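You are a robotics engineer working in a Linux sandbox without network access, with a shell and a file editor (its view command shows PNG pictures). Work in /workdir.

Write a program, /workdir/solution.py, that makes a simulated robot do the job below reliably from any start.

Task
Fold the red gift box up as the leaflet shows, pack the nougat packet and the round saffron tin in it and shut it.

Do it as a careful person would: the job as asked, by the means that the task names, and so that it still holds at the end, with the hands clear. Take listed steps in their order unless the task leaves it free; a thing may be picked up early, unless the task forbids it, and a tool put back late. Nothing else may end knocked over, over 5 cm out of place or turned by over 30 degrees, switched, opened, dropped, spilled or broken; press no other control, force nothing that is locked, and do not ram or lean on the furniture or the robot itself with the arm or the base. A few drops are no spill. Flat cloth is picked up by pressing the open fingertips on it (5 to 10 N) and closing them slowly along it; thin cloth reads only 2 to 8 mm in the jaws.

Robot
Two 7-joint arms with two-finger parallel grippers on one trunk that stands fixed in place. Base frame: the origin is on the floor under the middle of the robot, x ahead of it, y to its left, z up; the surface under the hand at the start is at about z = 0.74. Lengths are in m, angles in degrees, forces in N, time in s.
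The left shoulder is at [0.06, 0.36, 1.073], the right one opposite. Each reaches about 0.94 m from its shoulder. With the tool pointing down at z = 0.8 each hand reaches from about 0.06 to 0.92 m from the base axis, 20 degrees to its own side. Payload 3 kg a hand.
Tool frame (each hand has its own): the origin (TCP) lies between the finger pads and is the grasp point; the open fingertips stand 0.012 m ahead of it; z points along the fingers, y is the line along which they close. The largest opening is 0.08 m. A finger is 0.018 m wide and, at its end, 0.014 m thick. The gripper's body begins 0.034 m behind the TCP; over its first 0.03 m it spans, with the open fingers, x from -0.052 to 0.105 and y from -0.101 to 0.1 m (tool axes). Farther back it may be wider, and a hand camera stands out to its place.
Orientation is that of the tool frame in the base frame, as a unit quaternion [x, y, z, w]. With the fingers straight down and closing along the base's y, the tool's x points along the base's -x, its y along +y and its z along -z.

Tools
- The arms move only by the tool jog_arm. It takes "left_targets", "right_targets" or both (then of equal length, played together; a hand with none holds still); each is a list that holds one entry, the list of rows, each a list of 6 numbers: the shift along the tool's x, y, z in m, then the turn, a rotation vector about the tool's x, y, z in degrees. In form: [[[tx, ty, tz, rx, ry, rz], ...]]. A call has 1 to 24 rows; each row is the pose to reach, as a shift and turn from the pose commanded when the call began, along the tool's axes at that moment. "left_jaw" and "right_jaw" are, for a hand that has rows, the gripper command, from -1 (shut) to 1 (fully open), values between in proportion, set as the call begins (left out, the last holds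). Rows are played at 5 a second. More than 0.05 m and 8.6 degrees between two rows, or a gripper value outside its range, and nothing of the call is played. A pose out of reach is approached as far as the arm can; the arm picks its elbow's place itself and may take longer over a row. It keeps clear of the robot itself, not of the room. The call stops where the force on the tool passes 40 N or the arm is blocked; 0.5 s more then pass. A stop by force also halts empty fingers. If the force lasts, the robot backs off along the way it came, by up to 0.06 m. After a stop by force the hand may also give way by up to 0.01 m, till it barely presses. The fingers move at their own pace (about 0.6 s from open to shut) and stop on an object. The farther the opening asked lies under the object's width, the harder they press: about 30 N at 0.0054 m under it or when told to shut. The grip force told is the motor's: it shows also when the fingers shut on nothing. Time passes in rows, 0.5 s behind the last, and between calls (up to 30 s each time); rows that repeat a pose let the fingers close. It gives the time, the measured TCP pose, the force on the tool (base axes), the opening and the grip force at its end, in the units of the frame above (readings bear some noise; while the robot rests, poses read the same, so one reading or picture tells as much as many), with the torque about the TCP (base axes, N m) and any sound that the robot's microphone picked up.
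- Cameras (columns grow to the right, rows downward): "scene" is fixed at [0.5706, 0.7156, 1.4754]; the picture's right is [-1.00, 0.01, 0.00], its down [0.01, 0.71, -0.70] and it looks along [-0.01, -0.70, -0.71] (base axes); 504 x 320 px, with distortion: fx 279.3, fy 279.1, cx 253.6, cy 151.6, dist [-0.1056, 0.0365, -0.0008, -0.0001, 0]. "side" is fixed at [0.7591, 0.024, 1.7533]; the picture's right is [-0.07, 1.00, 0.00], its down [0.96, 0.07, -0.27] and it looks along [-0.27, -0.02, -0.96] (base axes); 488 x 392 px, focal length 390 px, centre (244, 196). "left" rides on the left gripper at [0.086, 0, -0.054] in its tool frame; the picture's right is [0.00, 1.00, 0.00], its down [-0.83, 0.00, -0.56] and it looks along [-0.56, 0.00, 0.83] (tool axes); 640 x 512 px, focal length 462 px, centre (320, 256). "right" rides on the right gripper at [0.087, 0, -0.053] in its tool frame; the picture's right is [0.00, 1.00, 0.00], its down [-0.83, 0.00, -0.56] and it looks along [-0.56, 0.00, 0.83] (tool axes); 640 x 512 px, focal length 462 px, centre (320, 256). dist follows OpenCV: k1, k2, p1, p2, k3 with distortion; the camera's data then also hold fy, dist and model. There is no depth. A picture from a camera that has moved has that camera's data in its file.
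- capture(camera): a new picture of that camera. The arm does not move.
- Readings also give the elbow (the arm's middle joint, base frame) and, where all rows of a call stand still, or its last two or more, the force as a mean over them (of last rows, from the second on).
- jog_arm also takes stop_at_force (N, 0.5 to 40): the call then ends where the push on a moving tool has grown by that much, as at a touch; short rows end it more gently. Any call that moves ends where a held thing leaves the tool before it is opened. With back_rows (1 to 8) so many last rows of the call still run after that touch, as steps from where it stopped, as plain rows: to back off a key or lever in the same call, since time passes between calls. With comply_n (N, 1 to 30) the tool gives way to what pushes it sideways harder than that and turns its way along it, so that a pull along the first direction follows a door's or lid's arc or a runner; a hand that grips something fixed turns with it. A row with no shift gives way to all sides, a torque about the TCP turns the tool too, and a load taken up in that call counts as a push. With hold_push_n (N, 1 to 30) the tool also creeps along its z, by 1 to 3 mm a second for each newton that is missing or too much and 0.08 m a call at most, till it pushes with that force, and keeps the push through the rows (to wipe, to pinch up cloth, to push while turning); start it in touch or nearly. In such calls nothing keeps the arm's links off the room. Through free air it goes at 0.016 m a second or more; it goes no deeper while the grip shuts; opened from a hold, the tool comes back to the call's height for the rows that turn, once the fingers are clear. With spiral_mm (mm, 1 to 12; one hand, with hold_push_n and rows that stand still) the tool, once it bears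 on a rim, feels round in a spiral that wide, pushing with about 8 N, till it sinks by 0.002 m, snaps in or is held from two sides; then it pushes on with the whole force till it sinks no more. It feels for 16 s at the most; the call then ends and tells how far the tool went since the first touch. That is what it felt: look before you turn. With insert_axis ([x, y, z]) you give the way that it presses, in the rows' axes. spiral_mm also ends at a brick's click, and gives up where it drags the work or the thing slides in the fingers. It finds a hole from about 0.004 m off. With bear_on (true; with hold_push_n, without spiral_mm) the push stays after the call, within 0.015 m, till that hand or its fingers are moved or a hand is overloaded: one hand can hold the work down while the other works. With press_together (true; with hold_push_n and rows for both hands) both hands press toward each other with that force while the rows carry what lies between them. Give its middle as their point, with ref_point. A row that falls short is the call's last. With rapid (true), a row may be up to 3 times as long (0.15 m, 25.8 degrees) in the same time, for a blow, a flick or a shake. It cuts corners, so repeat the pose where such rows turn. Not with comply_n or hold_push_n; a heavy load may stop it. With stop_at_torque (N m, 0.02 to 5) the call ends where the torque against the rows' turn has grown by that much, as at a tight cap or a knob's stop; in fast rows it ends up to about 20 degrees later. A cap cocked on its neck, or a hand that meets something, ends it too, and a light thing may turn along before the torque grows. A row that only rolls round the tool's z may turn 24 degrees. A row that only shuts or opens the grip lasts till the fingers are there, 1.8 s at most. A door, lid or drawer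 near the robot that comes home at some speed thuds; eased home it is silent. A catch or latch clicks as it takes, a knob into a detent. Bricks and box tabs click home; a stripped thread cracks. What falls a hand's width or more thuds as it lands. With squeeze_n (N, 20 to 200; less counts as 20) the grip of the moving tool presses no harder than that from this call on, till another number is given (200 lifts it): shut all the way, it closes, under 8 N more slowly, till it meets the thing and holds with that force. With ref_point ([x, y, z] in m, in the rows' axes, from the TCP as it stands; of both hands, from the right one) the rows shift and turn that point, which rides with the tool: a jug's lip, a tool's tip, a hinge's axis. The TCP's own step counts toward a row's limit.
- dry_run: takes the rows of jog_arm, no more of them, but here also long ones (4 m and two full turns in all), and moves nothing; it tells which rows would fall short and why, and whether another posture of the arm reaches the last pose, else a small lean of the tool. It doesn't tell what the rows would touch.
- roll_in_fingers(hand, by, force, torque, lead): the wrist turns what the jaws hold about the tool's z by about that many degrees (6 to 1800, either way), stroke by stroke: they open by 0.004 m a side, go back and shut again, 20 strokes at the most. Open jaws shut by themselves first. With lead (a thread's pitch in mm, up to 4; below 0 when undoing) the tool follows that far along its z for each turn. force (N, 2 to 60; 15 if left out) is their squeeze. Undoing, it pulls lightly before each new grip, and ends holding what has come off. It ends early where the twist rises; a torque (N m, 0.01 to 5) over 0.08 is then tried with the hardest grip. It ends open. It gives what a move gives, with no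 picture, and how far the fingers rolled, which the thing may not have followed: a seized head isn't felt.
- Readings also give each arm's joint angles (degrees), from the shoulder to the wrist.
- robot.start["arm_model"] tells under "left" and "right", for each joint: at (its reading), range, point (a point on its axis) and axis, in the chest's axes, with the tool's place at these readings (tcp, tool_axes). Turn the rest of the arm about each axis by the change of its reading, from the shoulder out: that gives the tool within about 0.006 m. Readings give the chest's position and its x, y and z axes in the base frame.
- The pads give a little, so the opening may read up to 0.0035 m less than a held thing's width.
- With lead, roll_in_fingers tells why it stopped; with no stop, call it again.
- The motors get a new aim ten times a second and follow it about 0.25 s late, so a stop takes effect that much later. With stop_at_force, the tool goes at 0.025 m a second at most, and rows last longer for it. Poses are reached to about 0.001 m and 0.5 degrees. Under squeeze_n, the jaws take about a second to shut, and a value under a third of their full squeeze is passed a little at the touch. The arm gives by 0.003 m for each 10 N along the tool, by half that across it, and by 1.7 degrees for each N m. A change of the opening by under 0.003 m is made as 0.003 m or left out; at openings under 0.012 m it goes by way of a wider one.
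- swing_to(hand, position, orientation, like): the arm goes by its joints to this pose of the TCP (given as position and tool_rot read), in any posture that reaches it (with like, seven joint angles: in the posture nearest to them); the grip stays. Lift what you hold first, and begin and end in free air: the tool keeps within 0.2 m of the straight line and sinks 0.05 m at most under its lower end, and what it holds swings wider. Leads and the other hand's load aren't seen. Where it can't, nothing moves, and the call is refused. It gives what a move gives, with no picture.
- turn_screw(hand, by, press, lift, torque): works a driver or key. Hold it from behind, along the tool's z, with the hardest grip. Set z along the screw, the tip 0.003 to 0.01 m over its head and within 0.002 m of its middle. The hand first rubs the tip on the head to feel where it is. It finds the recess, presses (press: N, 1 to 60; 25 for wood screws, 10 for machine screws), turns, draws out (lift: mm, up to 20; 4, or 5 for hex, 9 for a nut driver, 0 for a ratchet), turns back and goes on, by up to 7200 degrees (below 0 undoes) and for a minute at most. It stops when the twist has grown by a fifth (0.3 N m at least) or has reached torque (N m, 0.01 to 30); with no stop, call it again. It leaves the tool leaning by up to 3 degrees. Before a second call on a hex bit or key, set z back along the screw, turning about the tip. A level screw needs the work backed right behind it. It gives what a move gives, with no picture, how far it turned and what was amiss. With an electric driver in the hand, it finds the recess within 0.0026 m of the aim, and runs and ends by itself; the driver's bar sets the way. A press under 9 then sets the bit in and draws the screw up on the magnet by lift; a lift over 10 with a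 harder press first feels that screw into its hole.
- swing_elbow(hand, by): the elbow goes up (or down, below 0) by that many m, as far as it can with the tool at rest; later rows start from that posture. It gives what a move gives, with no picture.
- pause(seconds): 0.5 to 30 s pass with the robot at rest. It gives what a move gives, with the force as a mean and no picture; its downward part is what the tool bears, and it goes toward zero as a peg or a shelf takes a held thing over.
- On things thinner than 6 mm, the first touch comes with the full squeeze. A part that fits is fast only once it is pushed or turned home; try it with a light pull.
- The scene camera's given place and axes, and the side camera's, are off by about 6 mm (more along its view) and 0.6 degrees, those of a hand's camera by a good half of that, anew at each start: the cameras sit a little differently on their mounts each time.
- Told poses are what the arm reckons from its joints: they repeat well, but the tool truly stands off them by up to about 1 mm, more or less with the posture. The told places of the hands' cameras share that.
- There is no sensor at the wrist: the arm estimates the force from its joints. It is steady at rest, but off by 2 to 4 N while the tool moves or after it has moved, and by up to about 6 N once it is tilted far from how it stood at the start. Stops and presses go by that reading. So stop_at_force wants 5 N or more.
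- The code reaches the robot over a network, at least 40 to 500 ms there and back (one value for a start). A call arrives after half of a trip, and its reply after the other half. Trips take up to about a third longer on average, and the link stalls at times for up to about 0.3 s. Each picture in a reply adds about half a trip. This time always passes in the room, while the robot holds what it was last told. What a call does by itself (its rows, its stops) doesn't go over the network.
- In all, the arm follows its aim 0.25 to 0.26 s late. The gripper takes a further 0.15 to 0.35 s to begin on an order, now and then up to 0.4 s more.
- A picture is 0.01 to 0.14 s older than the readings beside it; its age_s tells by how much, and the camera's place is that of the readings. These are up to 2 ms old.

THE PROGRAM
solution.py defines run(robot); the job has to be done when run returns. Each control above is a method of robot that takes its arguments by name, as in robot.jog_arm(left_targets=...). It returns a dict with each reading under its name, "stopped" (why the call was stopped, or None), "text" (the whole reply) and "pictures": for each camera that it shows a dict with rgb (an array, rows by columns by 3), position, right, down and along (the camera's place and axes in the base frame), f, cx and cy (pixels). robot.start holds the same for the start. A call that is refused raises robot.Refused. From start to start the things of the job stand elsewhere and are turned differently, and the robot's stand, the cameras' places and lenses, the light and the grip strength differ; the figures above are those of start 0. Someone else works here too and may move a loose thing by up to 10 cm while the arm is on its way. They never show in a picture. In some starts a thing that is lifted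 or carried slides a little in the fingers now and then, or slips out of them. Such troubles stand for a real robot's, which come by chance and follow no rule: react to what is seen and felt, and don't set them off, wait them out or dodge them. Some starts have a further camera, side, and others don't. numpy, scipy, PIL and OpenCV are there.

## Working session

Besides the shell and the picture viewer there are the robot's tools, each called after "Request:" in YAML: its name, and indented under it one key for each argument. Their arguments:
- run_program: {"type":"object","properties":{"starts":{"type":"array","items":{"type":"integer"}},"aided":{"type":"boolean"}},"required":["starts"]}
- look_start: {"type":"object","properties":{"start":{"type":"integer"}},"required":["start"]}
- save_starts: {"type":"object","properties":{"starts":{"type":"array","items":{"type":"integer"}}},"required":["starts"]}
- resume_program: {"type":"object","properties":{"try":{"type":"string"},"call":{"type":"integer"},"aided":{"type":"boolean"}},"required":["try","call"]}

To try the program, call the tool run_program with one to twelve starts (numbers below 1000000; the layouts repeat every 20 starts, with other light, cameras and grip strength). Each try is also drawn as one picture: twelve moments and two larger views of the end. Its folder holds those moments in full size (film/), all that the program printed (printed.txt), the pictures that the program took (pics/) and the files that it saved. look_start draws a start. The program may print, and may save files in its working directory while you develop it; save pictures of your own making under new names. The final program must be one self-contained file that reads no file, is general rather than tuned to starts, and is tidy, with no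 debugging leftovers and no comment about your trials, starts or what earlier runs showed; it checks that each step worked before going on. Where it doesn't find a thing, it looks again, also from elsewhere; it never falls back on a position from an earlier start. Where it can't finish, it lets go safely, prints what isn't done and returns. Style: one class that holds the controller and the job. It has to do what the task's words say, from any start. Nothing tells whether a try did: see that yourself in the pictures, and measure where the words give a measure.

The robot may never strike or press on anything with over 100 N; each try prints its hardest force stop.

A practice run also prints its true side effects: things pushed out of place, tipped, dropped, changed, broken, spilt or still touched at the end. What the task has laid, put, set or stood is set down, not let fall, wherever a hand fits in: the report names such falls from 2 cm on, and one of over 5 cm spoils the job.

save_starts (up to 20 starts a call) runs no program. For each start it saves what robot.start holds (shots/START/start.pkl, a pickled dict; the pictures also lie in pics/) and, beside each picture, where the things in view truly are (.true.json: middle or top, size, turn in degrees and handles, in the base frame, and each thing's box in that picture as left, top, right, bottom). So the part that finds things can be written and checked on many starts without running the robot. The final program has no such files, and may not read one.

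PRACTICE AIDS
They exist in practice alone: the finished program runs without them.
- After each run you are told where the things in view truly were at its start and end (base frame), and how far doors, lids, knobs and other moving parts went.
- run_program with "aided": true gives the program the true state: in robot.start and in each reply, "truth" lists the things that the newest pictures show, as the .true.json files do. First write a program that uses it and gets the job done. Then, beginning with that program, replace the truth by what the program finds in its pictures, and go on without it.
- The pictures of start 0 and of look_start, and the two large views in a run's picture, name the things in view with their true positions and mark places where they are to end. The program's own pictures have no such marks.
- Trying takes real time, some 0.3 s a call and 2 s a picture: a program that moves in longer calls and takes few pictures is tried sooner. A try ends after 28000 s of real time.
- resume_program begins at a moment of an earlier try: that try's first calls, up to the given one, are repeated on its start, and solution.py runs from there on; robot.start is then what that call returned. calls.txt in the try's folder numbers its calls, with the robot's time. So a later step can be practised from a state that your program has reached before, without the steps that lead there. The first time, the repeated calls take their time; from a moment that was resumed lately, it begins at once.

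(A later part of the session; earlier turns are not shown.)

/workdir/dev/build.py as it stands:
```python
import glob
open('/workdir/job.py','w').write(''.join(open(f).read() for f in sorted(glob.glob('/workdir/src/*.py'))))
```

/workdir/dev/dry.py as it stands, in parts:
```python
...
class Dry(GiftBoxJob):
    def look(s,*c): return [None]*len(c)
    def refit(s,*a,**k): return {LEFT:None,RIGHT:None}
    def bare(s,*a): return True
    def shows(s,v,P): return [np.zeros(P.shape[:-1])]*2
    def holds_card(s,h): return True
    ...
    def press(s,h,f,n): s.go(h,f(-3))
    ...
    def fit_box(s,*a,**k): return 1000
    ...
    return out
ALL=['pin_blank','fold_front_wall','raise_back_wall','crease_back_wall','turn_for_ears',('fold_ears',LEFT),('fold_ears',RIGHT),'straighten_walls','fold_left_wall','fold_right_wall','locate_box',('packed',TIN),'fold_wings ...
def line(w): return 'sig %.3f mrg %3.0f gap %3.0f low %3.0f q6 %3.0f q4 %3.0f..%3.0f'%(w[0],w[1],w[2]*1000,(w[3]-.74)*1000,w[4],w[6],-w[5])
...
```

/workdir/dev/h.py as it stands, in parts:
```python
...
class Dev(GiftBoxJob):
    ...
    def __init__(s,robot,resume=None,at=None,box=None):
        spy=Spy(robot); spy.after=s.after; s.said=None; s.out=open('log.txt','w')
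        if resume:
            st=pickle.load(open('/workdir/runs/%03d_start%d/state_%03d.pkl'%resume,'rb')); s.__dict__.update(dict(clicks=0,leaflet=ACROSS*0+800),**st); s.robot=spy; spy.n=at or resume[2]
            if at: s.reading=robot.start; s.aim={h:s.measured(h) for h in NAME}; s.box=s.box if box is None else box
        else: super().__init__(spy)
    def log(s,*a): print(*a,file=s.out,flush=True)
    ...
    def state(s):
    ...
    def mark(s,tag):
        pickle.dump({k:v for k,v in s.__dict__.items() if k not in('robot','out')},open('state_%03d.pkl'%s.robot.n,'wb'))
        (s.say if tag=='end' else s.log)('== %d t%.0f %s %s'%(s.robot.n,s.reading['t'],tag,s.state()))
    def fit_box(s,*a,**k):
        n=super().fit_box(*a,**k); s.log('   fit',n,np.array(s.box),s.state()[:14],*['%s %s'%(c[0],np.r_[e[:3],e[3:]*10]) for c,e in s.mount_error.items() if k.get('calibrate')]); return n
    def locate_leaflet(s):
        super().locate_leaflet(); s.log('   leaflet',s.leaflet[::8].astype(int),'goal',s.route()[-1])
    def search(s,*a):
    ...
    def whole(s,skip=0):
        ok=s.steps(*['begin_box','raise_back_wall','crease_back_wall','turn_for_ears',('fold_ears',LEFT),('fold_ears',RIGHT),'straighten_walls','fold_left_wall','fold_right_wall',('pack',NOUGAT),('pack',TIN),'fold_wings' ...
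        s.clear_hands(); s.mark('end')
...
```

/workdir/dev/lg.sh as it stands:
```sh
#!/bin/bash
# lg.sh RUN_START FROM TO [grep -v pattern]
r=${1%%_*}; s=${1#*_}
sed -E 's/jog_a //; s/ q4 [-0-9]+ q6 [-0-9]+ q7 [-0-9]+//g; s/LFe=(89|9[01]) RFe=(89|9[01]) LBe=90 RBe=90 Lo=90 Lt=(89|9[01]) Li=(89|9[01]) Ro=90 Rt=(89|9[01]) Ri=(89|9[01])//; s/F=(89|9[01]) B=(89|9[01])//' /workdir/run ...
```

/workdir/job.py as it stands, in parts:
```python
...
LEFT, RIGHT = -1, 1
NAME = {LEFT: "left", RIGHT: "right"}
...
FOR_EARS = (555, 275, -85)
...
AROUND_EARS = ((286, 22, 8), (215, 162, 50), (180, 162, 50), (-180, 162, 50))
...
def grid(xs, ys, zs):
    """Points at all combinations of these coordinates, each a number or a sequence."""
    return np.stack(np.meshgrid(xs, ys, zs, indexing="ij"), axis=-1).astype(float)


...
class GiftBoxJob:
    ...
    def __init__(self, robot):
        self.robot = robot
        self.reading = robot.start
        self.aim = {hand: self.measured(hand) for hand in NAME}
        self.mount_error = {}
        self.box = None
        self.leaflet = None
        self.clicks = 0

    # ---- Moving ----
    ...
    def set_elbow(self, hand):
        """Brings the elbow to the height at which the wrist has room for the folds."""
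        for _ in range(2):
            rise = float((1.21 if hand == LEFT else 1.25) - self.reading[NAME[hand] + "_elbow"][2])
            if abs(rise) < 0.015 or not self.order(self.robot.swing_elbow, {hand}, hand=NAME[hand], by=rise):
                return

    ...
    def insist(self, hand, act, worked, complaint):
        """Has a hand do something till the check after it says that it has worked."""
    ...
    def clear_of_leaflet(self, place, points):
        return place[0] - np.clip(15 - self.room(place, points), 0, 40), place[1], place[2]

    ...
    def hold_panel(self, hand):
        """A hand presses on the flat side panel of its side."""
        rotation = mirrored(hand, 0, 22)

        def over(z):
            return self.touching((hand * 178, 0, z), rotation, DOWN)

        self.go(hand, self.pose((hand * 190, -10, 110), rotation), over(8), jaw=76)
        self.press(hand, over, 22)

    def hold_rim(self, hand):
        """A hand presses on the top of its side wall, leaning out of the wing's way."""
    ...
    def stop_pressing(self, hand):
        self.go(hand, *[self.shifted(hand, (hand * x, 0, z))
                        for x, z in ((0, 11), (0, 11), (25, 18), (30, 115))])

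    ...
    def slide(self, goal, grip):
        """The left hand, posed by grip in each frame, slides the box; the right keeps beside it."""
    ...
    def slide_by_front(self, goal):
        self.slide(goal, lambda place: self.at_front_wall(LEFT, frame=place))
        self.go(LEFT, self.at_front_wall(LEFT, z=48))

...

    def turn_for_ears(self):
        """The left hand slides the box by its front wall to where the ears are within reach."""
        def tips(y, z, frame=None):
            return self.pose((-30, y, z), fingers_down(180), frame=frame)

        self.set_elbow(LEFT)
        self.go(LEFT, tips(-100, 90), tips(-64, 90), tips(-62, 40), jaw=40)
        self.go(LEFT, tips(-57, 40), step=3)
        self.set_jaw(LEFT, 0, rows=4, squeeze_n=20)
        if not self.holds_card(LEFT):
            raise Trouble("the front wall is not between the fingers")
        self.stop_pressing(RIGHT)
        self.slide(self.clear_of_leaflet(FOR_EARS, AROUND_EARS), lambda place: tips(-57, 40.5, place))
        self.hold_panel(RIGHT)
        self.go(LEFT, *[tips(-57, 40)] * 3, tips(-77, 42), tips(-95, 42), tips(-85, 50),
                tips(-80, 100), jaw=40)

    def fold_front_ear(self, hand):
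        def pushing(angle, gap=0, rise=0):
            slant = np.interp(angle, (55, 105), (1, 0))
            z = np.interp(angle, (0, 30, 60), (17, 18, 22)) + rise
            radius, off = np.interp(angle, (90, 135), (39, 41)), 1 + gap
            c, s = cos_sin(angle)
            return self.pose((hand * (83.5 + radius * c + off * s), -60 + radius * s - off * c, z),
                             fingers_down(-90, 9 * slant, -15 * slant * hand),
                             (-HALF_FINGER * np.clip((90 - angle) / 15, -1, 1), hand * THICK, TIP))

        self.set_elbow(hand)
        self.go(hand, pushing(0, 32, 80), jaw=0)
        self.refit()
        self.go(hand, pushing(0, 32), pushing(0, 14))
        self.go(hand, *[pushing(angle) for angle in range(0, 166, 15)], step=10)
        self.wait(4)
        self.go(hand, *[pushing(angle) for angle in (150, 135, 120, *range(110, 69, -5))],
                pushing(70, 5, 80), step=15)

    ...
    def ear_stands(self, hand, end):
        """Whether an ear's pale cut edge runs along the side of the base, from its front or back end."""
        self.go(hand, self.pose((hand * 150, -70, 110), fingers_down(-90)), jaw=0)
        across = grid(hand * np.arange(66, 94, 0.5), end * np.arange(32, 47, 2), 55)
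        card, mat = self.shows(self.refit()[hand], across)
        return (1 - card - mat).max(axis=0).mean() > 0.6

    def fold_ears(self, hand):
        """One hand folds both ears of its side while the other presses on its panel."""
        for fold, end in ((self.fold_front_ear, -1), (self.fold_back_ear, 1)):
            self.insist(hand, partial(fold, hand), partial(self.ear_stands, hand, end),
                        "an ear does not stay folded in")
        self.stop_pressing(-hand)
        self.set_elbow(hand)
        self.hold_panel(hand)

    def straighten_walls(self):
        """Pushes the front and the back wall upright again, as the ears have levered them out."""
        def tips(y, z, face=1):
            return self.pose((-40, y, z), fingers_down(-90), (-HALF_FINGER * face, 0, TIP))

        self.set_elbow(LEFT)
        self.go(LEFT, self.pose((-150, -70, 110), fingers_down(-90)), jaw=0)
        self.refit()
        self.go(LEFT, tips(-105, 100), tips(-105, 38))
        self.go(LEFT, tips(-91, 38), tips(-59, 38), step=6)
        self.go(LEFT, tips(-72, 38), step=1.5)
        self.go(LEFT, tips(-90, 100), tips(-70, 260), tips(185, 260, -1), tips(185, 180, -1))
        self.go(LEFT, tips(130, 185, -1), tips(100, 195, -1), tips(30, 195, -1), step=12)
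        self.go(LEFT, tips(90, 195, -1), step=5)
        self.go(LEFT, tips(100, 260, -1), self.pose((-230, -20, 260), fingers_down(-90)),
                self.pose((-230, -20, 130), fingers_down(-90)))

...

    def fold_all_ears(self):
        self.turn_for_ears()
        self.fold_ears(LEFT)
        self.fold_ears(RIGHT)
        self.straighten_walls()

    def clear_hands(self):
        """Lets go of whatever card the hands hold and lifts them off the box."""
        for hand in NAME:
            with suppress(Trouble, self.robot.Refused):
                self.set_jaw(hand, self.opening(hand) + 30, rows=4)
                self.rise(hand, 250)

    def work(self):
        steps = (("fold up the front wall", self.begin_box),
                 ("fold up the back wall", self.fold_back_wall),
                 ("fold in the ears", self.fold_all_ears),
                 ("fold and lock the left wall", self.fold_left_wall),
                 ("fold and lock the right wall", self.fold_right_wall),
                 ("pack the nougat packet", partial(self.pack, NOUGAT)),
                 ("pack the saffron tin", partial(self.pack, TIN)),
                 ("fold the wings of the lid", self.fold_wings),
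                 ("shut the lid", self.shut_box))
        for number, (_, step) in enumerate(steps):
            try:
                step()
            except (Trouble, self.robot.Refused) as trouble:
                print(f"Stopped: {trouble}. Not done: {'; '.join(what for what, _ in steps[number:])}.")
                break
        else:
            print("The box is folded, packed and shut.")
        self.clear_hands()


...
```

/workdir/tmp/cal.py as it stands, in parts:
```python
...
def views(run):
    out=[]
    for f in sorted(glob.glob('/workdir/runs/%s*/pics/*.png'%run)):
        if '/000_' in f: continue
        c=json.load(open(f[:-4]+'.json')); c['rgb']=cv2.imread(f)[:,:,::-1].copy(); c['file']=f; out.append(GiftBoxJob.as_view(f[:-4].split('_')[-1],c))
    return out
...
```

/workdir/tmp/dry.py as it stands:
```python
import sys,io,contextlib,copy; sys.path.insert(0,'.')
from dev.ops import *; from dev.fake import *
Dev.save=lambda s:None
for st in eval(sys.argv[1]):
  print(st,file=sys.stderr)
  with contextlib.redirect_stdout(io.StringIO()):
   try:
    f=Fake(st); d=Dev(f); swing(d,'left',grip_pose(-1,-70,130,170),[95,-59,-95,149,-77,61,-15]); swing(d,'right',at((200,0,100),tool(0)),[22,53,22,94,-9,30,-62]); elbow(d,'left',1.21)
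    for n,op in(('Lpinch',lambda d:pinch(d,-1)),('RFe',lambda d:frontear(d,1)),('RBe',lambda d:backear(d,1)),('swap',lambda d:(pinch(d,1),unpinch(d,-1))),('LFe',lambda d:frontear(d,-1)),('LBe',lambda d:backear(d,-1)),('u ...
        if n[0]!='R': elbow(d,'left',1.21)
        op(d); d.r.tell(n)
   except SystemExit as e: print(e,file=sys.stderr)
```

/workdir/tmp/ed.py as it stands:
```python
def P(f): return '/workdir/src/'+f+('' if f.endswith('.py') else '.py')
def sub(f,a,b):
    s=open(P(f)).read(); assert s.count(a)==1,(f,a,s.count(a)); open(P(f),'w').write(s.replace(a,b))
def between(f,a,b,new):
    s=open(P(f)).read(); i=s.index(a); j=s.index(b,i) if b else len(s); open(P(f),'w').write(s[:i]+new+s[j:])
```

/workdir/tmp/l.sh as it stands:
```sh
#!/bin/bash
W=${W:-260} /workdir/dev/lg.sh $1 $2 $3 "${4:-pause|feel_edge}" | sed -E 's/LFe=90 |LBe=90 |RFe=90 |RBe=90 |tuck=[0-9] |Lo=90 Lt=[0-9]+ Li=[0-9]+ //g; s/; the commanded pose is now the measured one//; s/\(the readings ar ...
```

```bash
cd /workdir; cat > tmp/e1.py <<'E'
from ed import *
sub('a_head','''        self.leaflet = None
''','''        self.leaflet = None
        self.on_panel = None
''')
sub('e_hold','''        self.press(hand, over, 22)
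''','''        self.press(hand, over, 22)
        self.on_panel = hand
''')
sub('f_walls','''    def turn_for_ears(self):
        """The left hand slides the box by its front wall to where the ears are within reach."""
''','''    def slide_open_box(self, goal):
        """The left hand slides the box by its front wall, between two holds of the right hand."""
''')
sub('f_walls','''self.slide(self.clear_of_leaflet(FOR_EARS, AROUND_EARS), lambda''','''self.slide(goal, lambda''')
sub('f_walls','''    def fold_front_ear(self, hand):
''','''    def steady_for_ears(self, holder):
        """Sees to it that the box lies where the ears are within reach, pressed down by this hand."""
        def take_over(hand):
            if hand != self.on_panel:
                self.stop_pressing(-hand)
                self.set_elbow(hand)
                self.hold_panel(hand)

        goal = self.clear_of_leaflet(FOR_EARS, AROUND_EARS)
        if np.hypot(*np.subtract(self.box, goal)[:2]) > 10:
            take_over(RIGHT)
            self.slide_open_box(goal)
        take_over(holder)

    def fold_front_ear(self, hand):
''')
sub('f_walls','''        card, mat = self.shows(self.refit()[hand], across)
''','''        views = self.refit(shifts=grid((0, -15, 15, -30, 30, -45, 45), (0, -15, 15), 0).reshape(-1, 3))
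        card, mat = self.shows(views[hand], across)
''')
between('f_walls','    def fold_ears(self, hand):','    def straighten_walls','')
between('j_job','    def fold_all_ears(self):','    def clear_hands','''    def fold_ears(self):
        """Each hand folds both ears of its side while the other presses the box down."""
        for hand in NAME:
            for fold, end in ((self.fold_front_ear, -1), (self.fold_back_ear, 1)):
                self.steady_for_ears(-hand)
                self.insist(hand, partial(fold, hand), partial(self.ear_stands, hand, end),
                            "an ear does not stay folded in")
        self.steady_for_ears(RIGHT)
        self.straighten_walls()

''')
sub('j_job','self.fold_all_ears','self.fold_ears')
E
cd tmp; python e1.py; cd ..; python dev/build.py
sed -i "s/'turn_for_ears',('fold_ears',LEFT),('fold_ears',RIGHT),'straighten_walls',/'fold_ears',/; s/dict(clicks=0,leaflet=ACROSS\*0+800)/dict(clicks=0,leaflet=ACROSS*0+800,on_panel=RIGHT)/" dev/h.py
python - <<'E'
s=open('/workdir/dev/h.py').read()
s=s.replace("""n=super().fit_box(*a,**k); s.log('   fit',""","""n=super().fit_box(*a,**k)
        if sys._getframe(1).f_code.co_name=='refit': s.counts=getattr(s,'counts',[])+[n]; return n
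        s.log('   fit',""")
s=s.replace("    def locate_leaflet(s):","""    def refit(s,*a,**k):
        s.counts=[]; r=super().refit(*a,**k); s.log('   fit',s.counts[0],max(s.counts),np.array(s.box),s.state()[:14]); return r
    def locate_leaflet(s):""")
open('/workdir/dev/h.py','w').write(s)
E
python dev/dry.py 2>&1 | tail -5
cat > solution.py <<'E'
import sys; sys.path.insert(0,"/workdir")
from dev.h import *
class T(Dev):
    places=[(555,258,-85),(560,298,-85),(560,298,-85),(555,275,-85),(552,258,-85)]
    k=0
    def steady_for_ears(s,h):
        job.FOR_EARS=s.places[s.k]; s.k+=1
        super().steady_for_ears(h); s.mark('steady')
def run(robot): T(robot).whole()
E
```

```text
               ~~~^^^^^^^^^^^^^^^^^^^^
  File "/workdir/dev/dry.py", line 41, in dry
    try: getattr(j,name)(*a)
         ~~~~~~~^^^^^^^^
AttributeError: 'Dry' object has no attribute 'turn_for_ears'. Did you mean: 'steady_for_ears'?
```

Request:
run_program:
  starts: [7,13]
  aided: true

```text
start 7: the program ran to its end; ended at 870 s after 513 calls; force stops 0; side effects: none; picture: runs/121_start7/film.png
truly, at the start (base frame, m): red gift box middle [0.511, 0.16, 0.741], turned -30.0 degrees; nougat packet middle [0.658, -0.121, 0.759], turned -120.0 degrees; red gift box inside top [0.513, 0.164, 0.742], turned -30.0 degrees; round saffron tin middle [0.571, -0.079, 0.758], turned -108.0 degrees; gift board middle [0.618, -0.102, 0.744], turned -116.0 degrees; red gift box lid middle [0.597, 0.31, 0.741], turned to 0.0 degrees (shut 90.0, open 0.0); red gift box tuck flap middle [0.639, 0.381, 0.741], turned to -0.0 degrees (shut 90.0, open 0.0); red gift box right lid wing middle [0.685, 0.261, 0.741], turned to 0.0 degrees (shut 90.0, open 0.0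); red gift box back wall middle [0.554, 0.236, 0.741], turned to -0.0 degrees (shut 90.0, open 0.0); red gift box left lid wing middle [0.511, 0.361, 0.741], turned to 0.0 degrees (shut 90.0, open 0.0); red gift box right front ear middle [0.562, 0.032, 0.741], turned to -0.0 degrees (shut 90.0, open 0.0); red gift box right back ear middle [0.647, 0.18, 0.741], turned to 0.0 degrees (shut 90.0, open 0.0); red gift box left back ear middle [0.46, 0.288, 0.741], turned to 0.0 degrees (shut 90.0, open 0.0); red gift box right inner wall middle [0.67, 0.069, 0.741], turned to 0.0 degrees (shut 90.0, open 0.0); red gift box right wall top middle [0.641, 0.085, 0.741], turned to 0.0 degrees (shut 90.0, open 0.0); red gift box right outer wall middle [0.612, 0.102, 0.741], turned to -0.0 degrees (shut 90.0, open 0.0)
truly, at the end (base frame, m): red gift box middle [0.479, 0.213, 0.741], turned -91.0 degrees; nougat packet middle [0.485, 0.243, 0.752], turned 179.0 degrees; red gift box inside top [0.483, 0.213, 0.742], turned -91.0 degrees; round saffron tin middle [0.478, 0.186, 0.751], turned -109.0 degrees; red gift box left wall top middle [0.481, 0.297, 0.803], turned to 88.7 degrees (shut 90.0, open 0.0); red gift box right wall top middle [0.477, 0.129, 0.803], turned to 88.7 degrees (shut 90.0, open 0.0); red gift box left lid wing middle [0.481, 0.291, 0.778], turned to 89.7 degrees (shut 90.0, open 0.0); red gift box left outer wall middle [0.481, 0.299, 0.772], turned to 89.6 degrees (shut 90.0, open 0.0); red gift box left inner wall middle [0.481, 0.294, 0.773], turned to 90.6 degrees (shut 90.0, open 0.0); red gift box left front ear middle [0.449, 0.297, 0.771], turned to 89.5 degrees (shut 90.0, open 0.0); red gift box lid middle [0.479, 0.213, 0.801],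 turned to 91.3 degrees (shut 90.0, open 0.0); red gift box right front ear middle [0.445, 0.13, 0.771], turned to 89.5 degrees (shut 90.0, open 0.0); red gift box left back ear middle [0.512, 0.296, 0.77], turned to 89.5 degrees (shut 90.0, open 0.0); red gift box right lid wing middle [0.477, 0.137, 0.778], turned to 93.6 degrees (shut 90.0, open 0.0); red gift box right outer wall middle [0.477, 0.127, 0.772], turned to 89.6 degrees (shut 90.0, open 0.0); red gift box right inner wall middle [0.477, 0.132, 0.773], turned to 90.6 degrees (shut 90.0, open 0.0)
truly, parts that move: red gift box lid turns from 90 (shut) to 0 (open) degrees: 0 at the start, -23.7 to 91.5 on the way, 91.3 at the end; red gift box tuck flap turns from 90 (shut) to 0 (open) degrees: -0 at the start, -36.4 to 128.3 on the way, 88.3 at the end; red gift box right lid wing turns from 90 (shut) to 0 (open) degrees: 0 at the start, 0 to 164.6 on the way, 93.6 at the end; red gift box back wall turns from 90 (shut) to 0 (open) degrees: -0 at the start, -0 to 150.6 on the way, 90.8 at the end; red gift box left lid wing turns from 90 (shut) to 0 (open) degrees: 0 at the start, 0 to 159.3 on the way, 89.7 at the end; red gift box right front ear turns from 90 (shut) to 0 (open) degrees: -0 at the start, -21.4 to 161.5 on the way, 89.5 at the end; red gift box right back ear turns from 90 (shut) to 0 (open) degrees: 0 at the start, -24.2 to 156.4 on the way, 89.5 at the end; red gift box left back ear turns from 90 (shut) to 0 (open) degrees: 0 at the start, -24.2 to 157.1 on the way, 89.5 at the end
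== 513 t870 end [+2 -1 +1] F=89 B=91 lid=91 tuck=88 LFe=90 RFe=90 LBe=90 RBe=90 Lo=90 Lt=89 Li=91 Ro=90 Rt=89 Ri=91 Lw=90 Rw=94 nou[-28   5  12] rou[29 -1 11]

start 13: the program ran to its end; ended at 1092 s after 506 calls; force stops 1, the hardest at 40 N; side effects: none; picture: runs/121_start13/film.png
truly, at the start (base frame, m): red gift box middle [0.472, 0.203, 0.741], turned -7.0 degrees; nougat packet middle [0.494, -0.176, 0.759], turned 118.0 degrees; red gift box inside top [0.473, 0.207, 0.742], turned -7.0 degrees; round saffron tin middle [0.576, -0.125, 0.758], turned 130.0 degrees; gift board middle [0.532, -0.152, 0.744], turned 122.0 degrees; red gift box back wall middle [0.483, 0.29, 0.741], turned to -0.0 degrees (shut 90.0, open 0.0); red gift box lid middle [0.494, 0.375, 0.741], turned to 0.0 degrees (shut 90.0, open 0.0); red gift box right back ear middle [0.59, 0.274, 0.741], turned to 0.0 degrees (shut 90.0, open 0.0); red gift box left back ear middle [0.376, 0.302, 0.741], turned to 0.0 degrees (shut 90.0, open 0.0); red gift box right lid wing middle [0.595, 0.363, 0.741], turned to 0.0 degrees (shut 90.0, open 0.0); red gift box right outer wall middle [0.588, 0.188, 0.741], turned to -0.0 degrees (shut 90.0, open 0.0); red gift box left lid wing middle [0.395, 0.389, 0.741], turned to 0.0 degrees (shut 90.0, open 0.0); red gift box right front ear middle [0.568, 0.105, 0.741], turned to -0.0 degrees (shut 90.0, open 0.0); red gift box left outer wall middle [0.356, 0.218, 0.741], turned to -0.0 degrees (shut 90.0, open 0.0); red gift box right wall top middle [0.621, 0.184, 0.741], turned to 0.0 degrees (shut 90.0, open 0.0); red gift box tuck flap middle [0.505, 0.457, 0.741], turned to -0.0 degrees (shut 90.0, open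 0.0)
truly, at the end (base frame, m): red gift box middle [0.488, 0.216, 0.741], turned -92.0 degrees; nougat packet middle [0.492, 0.246, 0.752], turned 178.0 degrees; red gift box inside top [0.492, 0.216, 0.742], turned -92.0 degrees; round saffron tin middle [0.485, 0.188, 0.751], turned 128.0 degrees; red gift box left wall top middle [0.491, 0.299, 0.803], turned to 95.5 degrees (shut 90.0, open 0.0); red gift box right wall top middle [0.484, 0.132, 0.803], turned to 89.3 degrees (shut 90.0, open 0.0); red gift box left lid wing middle [0.49, 0.291, 0.778], turned to 94.5 degrees (shut 90.0, open 0.0); red gift box left front ear middle [0.459, 0.301, 0.771], turned to 89.5 degrees (shut 90.0, open 0.0); red gift box left outer wall middle [0.491, 0.302, 0.772], turned to 89.6 degrees (shut 90.0, open 0.0); red gift box left inner wall middle [0.491, 0.297, 0.772], turned to 83.8 degrees (shut 90.0, open 0.0); red gift box lid middle [0.488, 0.216, 0.801], turned to 91.4 degrees (shut 90.0, open 0.0); red gift box right front ear middle [0.453, 0.133, 0.771], turned to 89.5 degrees (shut 90.0, open 0.0); red gift box right lid wing middle [0.485, 0.139, 0.778], turned to 92.5 degrees (shut 90.0, open 0.0); red gift box left back ear middle [0.522, 0.298, 0.77], turned to 89.5 degrees (shut 90.0, open 0.0); red gift box right outer wall middle [0.484, 0.13, 0.772], turned to 89.6 degrees (shut 90.0, open 0.0); red gift box right inner wall middle [0.485, 0.135, 0.773], turned to 90.0 degrees (shut 90.0, open 0.0)
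truly, parts that move: red gift box back wall turns from 90 (shut) to 0 (open) degrees: -0 at the start, -0 to 151.4 on the way, 90.8 at the end; red gift box lid turns from 90 (shut) to 0 (open) degrees: 0 at the start, -26.6 to 91.5 on the way, 91.4 at the end; red gift box right back ear turns from 90 (shut) to 0 (open) degrees: 0 at the start, -26.7 to 156.3 on the way, 89.5 at the end; red gift box left back ear turns from 90 (shut) to 0 (open) degrees: 0 at the start, -26.7 to 156.4 on the way, 89.5 at the end; red gift box right lid wing turns from 90 (shut) to 0 (open) degrees: 0 at the start, 0 to 164.1 on the way, 92.5 at the end; red gift box right outer wall turns from 90 (shut) to 0 (open) degrees: -0 at the start, -7 to 90.4 on the way, 89.6 at the end; red gift box left lid wing turns from 90 (shut) to 0 (open) degrees: 0 at the start, 0 to 165.7 on the way, 94.5 at the end; red gift box right front ear turns from 90 (shut) to 0 (open) degrees: -0 at the start, -14.9 to 168.7 on the way, 89.5 at the end
STOP 80 ['lift_edge:759', 'fold_front_wall:780', 'begin_box:1302'] stopped in row 7 (left hand): the force on the tool passed its limit at 40 N (the readings
== 506 t1092 end [+0 -0 +0] F=89 B=91 lid=91 tuck=88 LFe=90 RFe=90 LBe=90 RBe=90 Lo=90 Lt=96 Li=84 Ro=90 Rt=89 Ri=90 Lw=94 Rw=92 nou[-30   3  12] rou[29 -2 11]
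```

```bash
cd /workdir; cp src_117/../tmp/job_117.py solution.py; for s in 7 13; do grep -E "^==|   fit [0-9]+ [0-9]+ " runs/121_start$s/log.txt | cut -c1-150 | sed -n 4,28p; echo; done; W=170 tmp/l.sh 121_13 215 310 "pause|feel_edge|capt|refit" | grep -v "^#[0-9]* fold_side_wall:9[5-6]" | tail -60
```

```text
== 147 t213 raise_back_wall [+0 +1 +0] F=87 B=68 tuck=3 LFe=-8 RFe=-8 
== 154 t238 crease_back_wall [+0 +1 +0] F=87 B=90 tuck=3 LFe=-8 RFe=-8 LBe=-24 RBe=-10 
== 164 t259 steady [+0 +0 +0] F=70 B=88 tuck=3 LFe=-8 RFe=-8 LBe=-10 RBe=-10 
   fit 56 56 [555.3 258.9 -84.9] [+1 -0 -0] F=7
   fit 51 51 [556.1 259.3 -85. ] [+1 -1 +0] F=7
== 188 t306 steady [+1 -1 +0] F=70 B=88 tuck=3 LFe=93 RFe=-8 LBe=-10 RBe=-10 
   fit 44 44 [560.1 298.4 -84.9] [+0 -1 -0] F=7
== 202 t340 steady [+3 -1 -0] F=74 B=73 tuck=3 LFe=93 RFe=-8 LBe=92 RBe=-10 
   fit 47 47 [559.6 294.9 -85. ] [-0 -1 -0] F=7
   fit 43 43 [560.1 295.  -84.9] [-0 -0 -0] F=7
== 235 t403 steady [-0 -1 +0] F=70 B=73 tuck=3 LFe=93 RFe=93 LBe=92 RBe=-10 
   fit 48 50 [555.1 275.1 -84.9] [+0 -1 -0] F=7
== 259 t457 steady [-1 -1 +0] F=70 B=74 tuck=3 LFe=93 RFe=93 LBe=92 RBe=92 
   fit 42 42 [552.  259.7 -84.9] [+1 -0 -0] F=7
== 271 t482 fold_ears [+1 -0 -0] F=88 B=91 LFe=93 RFe=93 LBe=92 RBe=92 
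   fit 68 68 [552.  258.6 -84.9] [+1 -1 -0] F=8
   fit 34 34 [552.5 258.4 -85. ] [+0 -0 +0] F=9
== 322 t549 fold_left_wall [+0 -0 +0] F=90 B=89 LFe=90 RFe=93 LBe=90 RBe=92 Lo=90 Lt=89 Li=90 
   fit 34 34 [499.6 314.8 -78. ] [+1 -1 -0] F=9
== 371 t628 fold_right_wall [+1 -1 +0] F=90 B=90 LFe=90 RFe=90 LBe=90 RBe=90 Lo=90 Lt=89 Li=91 Ro=90 Rt=89 Ri=90 
== 404 t680 pack nougat packet [+1 -1 +0] F=90 B=90 LFe=90 RFe=90 LBe=90 RBe=90 Lo=90 Lt=89 Li=91 Ro=90 Rt=89 Ri=90 nou[-28   3  12] rou[293  84  18] 
== 430 t720 pack saffron tin [+2 -1 +0] F=90 B=90 LFe=90 RFe=90 LBe=90 RBe=90 Lo=90 Lt=89 Li=91 Ro=90 Rt=89 Ri=90 nou[-28   3  12] rou[29 -2 11] 
== 469 t791 fold_wings [+2 -1 -1] F=90 B=90 LFe=90 RFe=90 LBe=90 RBe=90 Lo=90 Lt=89 Li=91 Ro=90 Rt=89 Ri=91 Lw=90 Rw=94 nou[-28   4  12] rou[29 -2 11]
== 509 t864 shut_box [+2 -1 +1] F=89 B=91 lid=91 tuck=88 LFe=90 RFe=90 LBe=90 RBe=90 Lo=90 Lt=89 Li=91 Ro=90 Rt=89 Ri=91 Lw=90 Rw=94 nou[-28   5  12] 
== 513 t870 end [+2 -1 +1] F=89 B=91 lid=91 tuck=88 LFe=90 RFe=90 LBe=90 RBe=90 Lo=90 Lt=89 Li=91 Ro=90 Rt=89 Ri=91 Lw=90 Rw=94 nou[-28   5  12] rou[2

== 140 t269 raise_back_wall [-1 +1 -0] F=86 B=69 tuck=4 
== 147 t297 crease_back_wall [-1 +1 -0] F=85 B=90 tuck=4 LBe=-27 RBe=-12 
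== 158 t325 steady [-2 -2 +0] F=69 B=89 tuck=4 LBe=-12 RBe=-12 
   fit 49 49 [553.1 259.5 -85.1] [-0 -0 +0] F=6
   fit 49 50 [557.7 257.7 -85.9] [-0 +0 -0] F=7
== 180 t379 steady [-0 -2 +0] F=69 B=89 tuck=4 LFe=99 LBe=-12 RBe=-12 
   fit 49 49 [558.1 298.2 -85.1] [-1 -0 +0] F=7
== 194 t418 steady [+1 -0 +0] F=72 B=74 tuck=4 LFe=99 LBe=92 RBe=-12 
   fit 43 43 [557.8 297.  -85.2] [-0 +0 +0] F=7
   fit 35 35 [562.4 299.9 -84.2] [-0 -0 +0] F=7
== 228 t498 steady [+1 -2 +0] F=70 B=74 tuck=4 LFe=99 RFe=98 LBe=92 RBe=-12 
   fit 42 42 [553.8 274.7 -85. ] [+1 +0 +0] F=7
== 252 t561 steady [-0 -2 +0] F=70 B=74 tuck=4 LFe=99 RFe=98 LBe=92 RBe=92 
   fit 49 49 [550.3 257.7 -84.8] [-0 -0 -0] F=7
== 264 t592 fold_ears [-1 +1 -0] F=86 B=92 tuck=4 LFe=99 RFe=98 LBe=92 RBe=92 
   fit 68 68 [550.2 257.6 -84.9] [-0 -0 -0] F=8
   fit 34 34 [548.4 257.3 -85.5] [-1 +1 +0] F=9
== 314 t683 fold_left_wall [-1 +2 +0] F=90 B=90 tuck=4 LFe=90 RFe=98 LBe=90 RBe=92 Lo=90 Lt=91 Li=88 
   fit 34 34 [498.7 315.2 -78.1] [+0 +0 +0] F=9
== 365 t786 fold_right_wall [-2 -1 +0] F=90 B=90 tuck=4 LFe=90 RFe=90 LBe=90 RBe=90 Lo=90 Lt=91 Li=88 Ro=90 Rt=89 Ri=90 
== 397 t850 pack nougat packet [+0 -0 +0] F=90 B=90 tuck=4 LFe=90 RFe=90 LBe=90 RBe=90 Lo=90 Lt=91 Li=88 Ro=90 Rt=89 Ri=90 nou[-29   3  12] rou[339  9
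== 423 t902 pack saffron tin [+0 -0 +0] F=90 B=90 tuck=4 LFe=90 RFe=90 LBe=90 RBe=90 Lo=90 Lt=91 Li=88 Ro=90 Rt=89 Ri=90 nou[-30   3  12] rou[28 -2 11
== 462 t989 fold_wings [-1 +1 +0] F=90 B=90 tuck=3 LFe=90 RFe=90 LBe=90 RBe=90 Lo=90 Lt=96 Li=84 Ro=90 Rt=89 Ri=90 Lw=94 Rw=92 nou[-31   4  12] rou[27
== 502 t1084 shut_box [+0 -0 +0] F=89 B=91 lid=91 tuck=88 LFe=90 RFe=90 LBe=90 RBe=90 Lo=90 Lt=96 Li=84 Ro=90 Rt=89 Ri=90 Lw=94 Rw=92 nou[-30   3  12]
== 506 t1092 end [+0 -0 +0] F=89 B=91 lid=91 tuck=88 LFe=90 RFe=90 LBe=90 RBe=90 Lo=90 Lt=96 Li=84 Ro=90 Rt=89 Ri=90 Lw=94 Rw=92 nou[-30   3  12] rou[

#224 stop_pressing:682 r p[203 0 122] F[1 1 -2] w76
#225 swing set_elbow:299 l p[-31 -81 111] F[-2 0 -1] w40
#226 hold_panel:662 l p[-173 -1 22] F[-1 1 -1] w76
#227 press:306 l p[-173 -1 16] F[-1 -4 15] w76
#228 press:306 l p[-173 -1 16] F[-1 -5 20] w76
#229 swing set_elbow:299 r p[203 -1 122] F[1 1 0] w76
#230 fold_back_ear:901 r p[137 47 41] F[1 1 -1] w50 [+1 -2 +0] F=70 B=76 LFe=99 RFe=98 LBe=92 RBe=-7
#231 fold_back_ear:903 r p[24 33 37] F[1 -2 -1] w50 [+1 -1 +0] F=72 B=75 LFe=99 RFe=99 LBe=92 RBe=156
#233 fold_back_ear:905 r p[83 8 111] F[0 -1 -1] w50 [+1 -1 +0] F=72 B=74 LFe=99 RFe=99 LBe=92 RBe=92
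#234 ear_stands:910 r p[151 -70 122] F[0 -1 0] w0
#238 stop_pressing:682 l p[-203 0 124] F[1 1 -1] w76 [+1 +0 +0] F=72 B=74 LFe=99 RFe=99 LBe=92 RBe=92
#239 swing set_elbow:299 r p[150 -68 122] F[1 -1 0] w0
#240 hold_panel:662 r p[173 -1 22] F[1 0 -1] w76
#241 press:306 r p[173 0 16] F[0 -1 8] w76 [-0 +0 +0] F=72 B=74 LFe=99 RFe=99 LBe=92 RBe=92
#242 press:306 r p[173 0 16] F[4 -5 20] w76
#243 swing set_elbow:299 l p[-203 0 124] F[0 2 -1] w76
#244 slide_open_box:846 l p[-30 -64 52] F[0 0 -2] w40
#245 slide_open_box:847 l p[-30 -58 52] F[0 0 -2] w40
#246 slide_open_box:848 l p[-30 -57 52] F[-2 3 -1] w2 [-0 -1 +0] F=89 B=74 LFe=99 RFe=98 LBe=92 RBe=92
#247 stop_pressing:682 r p[203 0 120] F[1 -1 -2] w76 [-0 -2 +0] F=90 B=74 LFe=99 RFe=98 LBe=92 RBe=92
#248 slide:711 l p[-13 -61 52] F[0 1 0] w2 r p[219 -3 120] F[1 0 -1] w76 [+16 -5 +0] F=90 B=74 LFe=99 RFe=98 LBe=92 RBe=92
#249 hold_panel:662 r p[173 0 23] F[2 0 -2] w76 [-0 -2 +0] F=90 B=74 LFe=99 RFe=98 LBe=92 RBe=92
#250 press:306 r p[173 0 16] F[4 -4 9] w76
#251 press:306 r p[173 0 16] F[6 -8 20] w76
#252 slide_open_box:854 l p[-30 -82 112] F[0 1 -2] w40 [-0 -2 +0] F=70 B=74 LFe=99 RFe=98 LBe=92 RBe=92
#253 swing set_elbow:299 l p[-30 -81 111] F[1 1 -2] w40
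#254 straighten_walls:922 l p[-150 -72 122] F[2 1 0] w0
#258 straighten_walls:924 l p[-40 -117 50] F[1 1 -1] w0 [-0 -0 -0] F=70 B=74 LFe=99 RFe=98 LBe=92 RBe=92
#259 straighten_walls:925 l p[-40 -71 50] F[0 0 -1] w0 [-1 -0 -0] F=86 B=74 LFe=99 RFe=98 LBe=92 RBe=92
#260 straighten_walls:926 l p[-40 -84 50] F[0 1 -1] w0
#261 straighten_walls:927 l p[-39 194 193] F[1 1 0] w0 [-1 +1 -0] F=86 B=74 LFe=99 RFe=98 LBe=92 RBe=92
#262 straighten_walls:928 l p[-40 39 207] F[1 2 -1] w0 [-1 +1 -0] F=86 B=92 lid=8 LFe=99 RFe=98 LBe=92 RBe=92
#263 straighten_walls:929 l p[-40 100 207] F[2 0 0] w0 [-1 +1 -0] F=86 B=92 LFe=99 RFe=98 LBe=92 RBe=92
#264 straighten_walls:930 l p[-230 -22 142] F[0 1 0] w0
#265 stop_pressing:682 r p[203 1 121] F[1 2 -1] w76 [-0 -0 -0] F=86 B=92 LFe=99 RFe=98 LBe=92 RBe=92
#269 pinch_front:693 r p[46 -64 50] F[1 -1 0] w40
#270 pinch_front:695 r p[45 -57 50] F[1 -1 0] w16
#271 pinch_front:696 r p[46 -57 50] F[1 -1 0] w9
#272 pinch_front:697 r p[45 -57 50] F[1 -1 0] w2 [-1 -1 -0] LFe=99 RFe=98 LBe=92 RBe=92
#273 pinch_front:698 r p[45 -57 50] F[2 -1 4] w2
#280 feel_mat:316 l p[-237 -21 13] F[1 1 2] w0
#290 lift_edge:759 l p[-213 -21 50] F[-7 1 2] w0 [+2 +1 +0] LFe=99 RFe=98 LBe=92 RBe=92 Lt=12 Li=23
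#291 lift_edge:761 l p[-233 -21 13] F[0 -1 1] w0 [+0 +2 +0] LFe=99 RFe=98 LBe=92 RBe=92 Li=8
#292 lift_edge:764 l p[-227 -21 13] F[-4 1 0] w0
#293 lift_edge:766 l p[-176 -21 66] F[-2 1 -2] w0 [+0 +2 +0] LFe=99 RFe=98 LBe=92 RBe=92 Lt=13 Li=67
#296 fold_side_wall:973 l p[-142 -4 94] F[-2 0 0] w0 [-1 +2 +0] LFe=99 RFe=98 LBe=91 RBe=92 Lo=34 Lt=9 Li=64
#297 fold_side_wall:973 l p[-136 -4 101] F[-2 0 0] w14 [-1 +2 +0] LFe=99 RFe=98 LBe=91 RBe=92 Lo=43 Lt=9 Li=65
#298 fold_side_wall:973 l p[-124 -4 105] F[-2 -1 0] w28 [-1 +2 +0] LFe=99 RFe=98 LBe=91 RBe=92 Lo=55 Lt=9 Li=64
#299 fold_side_wall:973 l p[-110 -4 105] F[0 1 0] w42 [-1 +1 +0] LFe=99 RFe=98 LBe=91 RBe=92 Lo=68 Lt=9 Li=65
#300 fold_side_wall:973 l p[-84 -4 79] F[0 1 2] w52 [-1 +1 +0] LFe=99 RFe=98 LBe=91 RBe=92 Lo=86 Lt=11 Li=86
#301 fold_side_wall:977 l p[-63 -4 68] F[-1 1 -1] w52 [-1 +1 +0] LFe=99 RFe=98 LBe=91 RBe=92 Lo=90 Lt=11 Li=94
#302 fold_side_wall:977 l p[-65 -4 51] F[0 0 0] w44 [-1 +1 +0] LFe=99 RFe=98 LBe=92 RBe=92 Lo=90 Lt=11 Li=116
#303 fold_side_wall:977 l p[-71 -4 39] F[0 1 0] w33 [-1 +1 +0] LFe=94 RFe=98 LBe=92 RBe=92 Lo=90 Lt=10 Li=134
#304 fold_side_wall:977 l p[-77 -4 34] F[-1 2 0] w22 [-1 +1 +0] RFe=98 RBe=92 Lo=90 Lt=19 Li=139
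#305 fold_side_wall:977 l p[-81 -4 33] F[0 0 0] w12 >> stopped in row 2 (left hand): the held thing left the tool [-1 +1 +0] t
#306 fold_side_wall:977 r p[46 -55 50] F[3 -1 3] w2 [-1 +1 +0] RFe=98 RBe=92 Lo=90 Lt=41 Li=130
#307 fold_side_wall:979 l p[-84 -3 33] F[2 0 0] w8 >> stopped in row 4 (left hand): the held thing left the tool [-2 +2 +0] tu
#308 fold_side_wall:979 r p[45 -54 50] F[0 1 2] w2
#309 click_tabs:948 l p[-85 -3 33] F[1 0 -1] w6 [-2 +2 +0] RFe=98 RBe=92 Lo=90 Lt=54 Li=126
#310 click_tabs:948 l p[-85 -2 32] F[-3 -7 28] w6 [-1 +2 +0] RFe=98 RBe=92 Lo=90 Lt=62 Li=117
```

```bash
cd /workdir; cp job.py solution.py; cp job.py tmp/job_122.py; rm -rf src_118; cp -r src src_122; awk 'length>110' job.py | wc -l; python -m pyflakes job.py 2>&1 | head
```

```text
0
python3.13: No module named pyflakes
```

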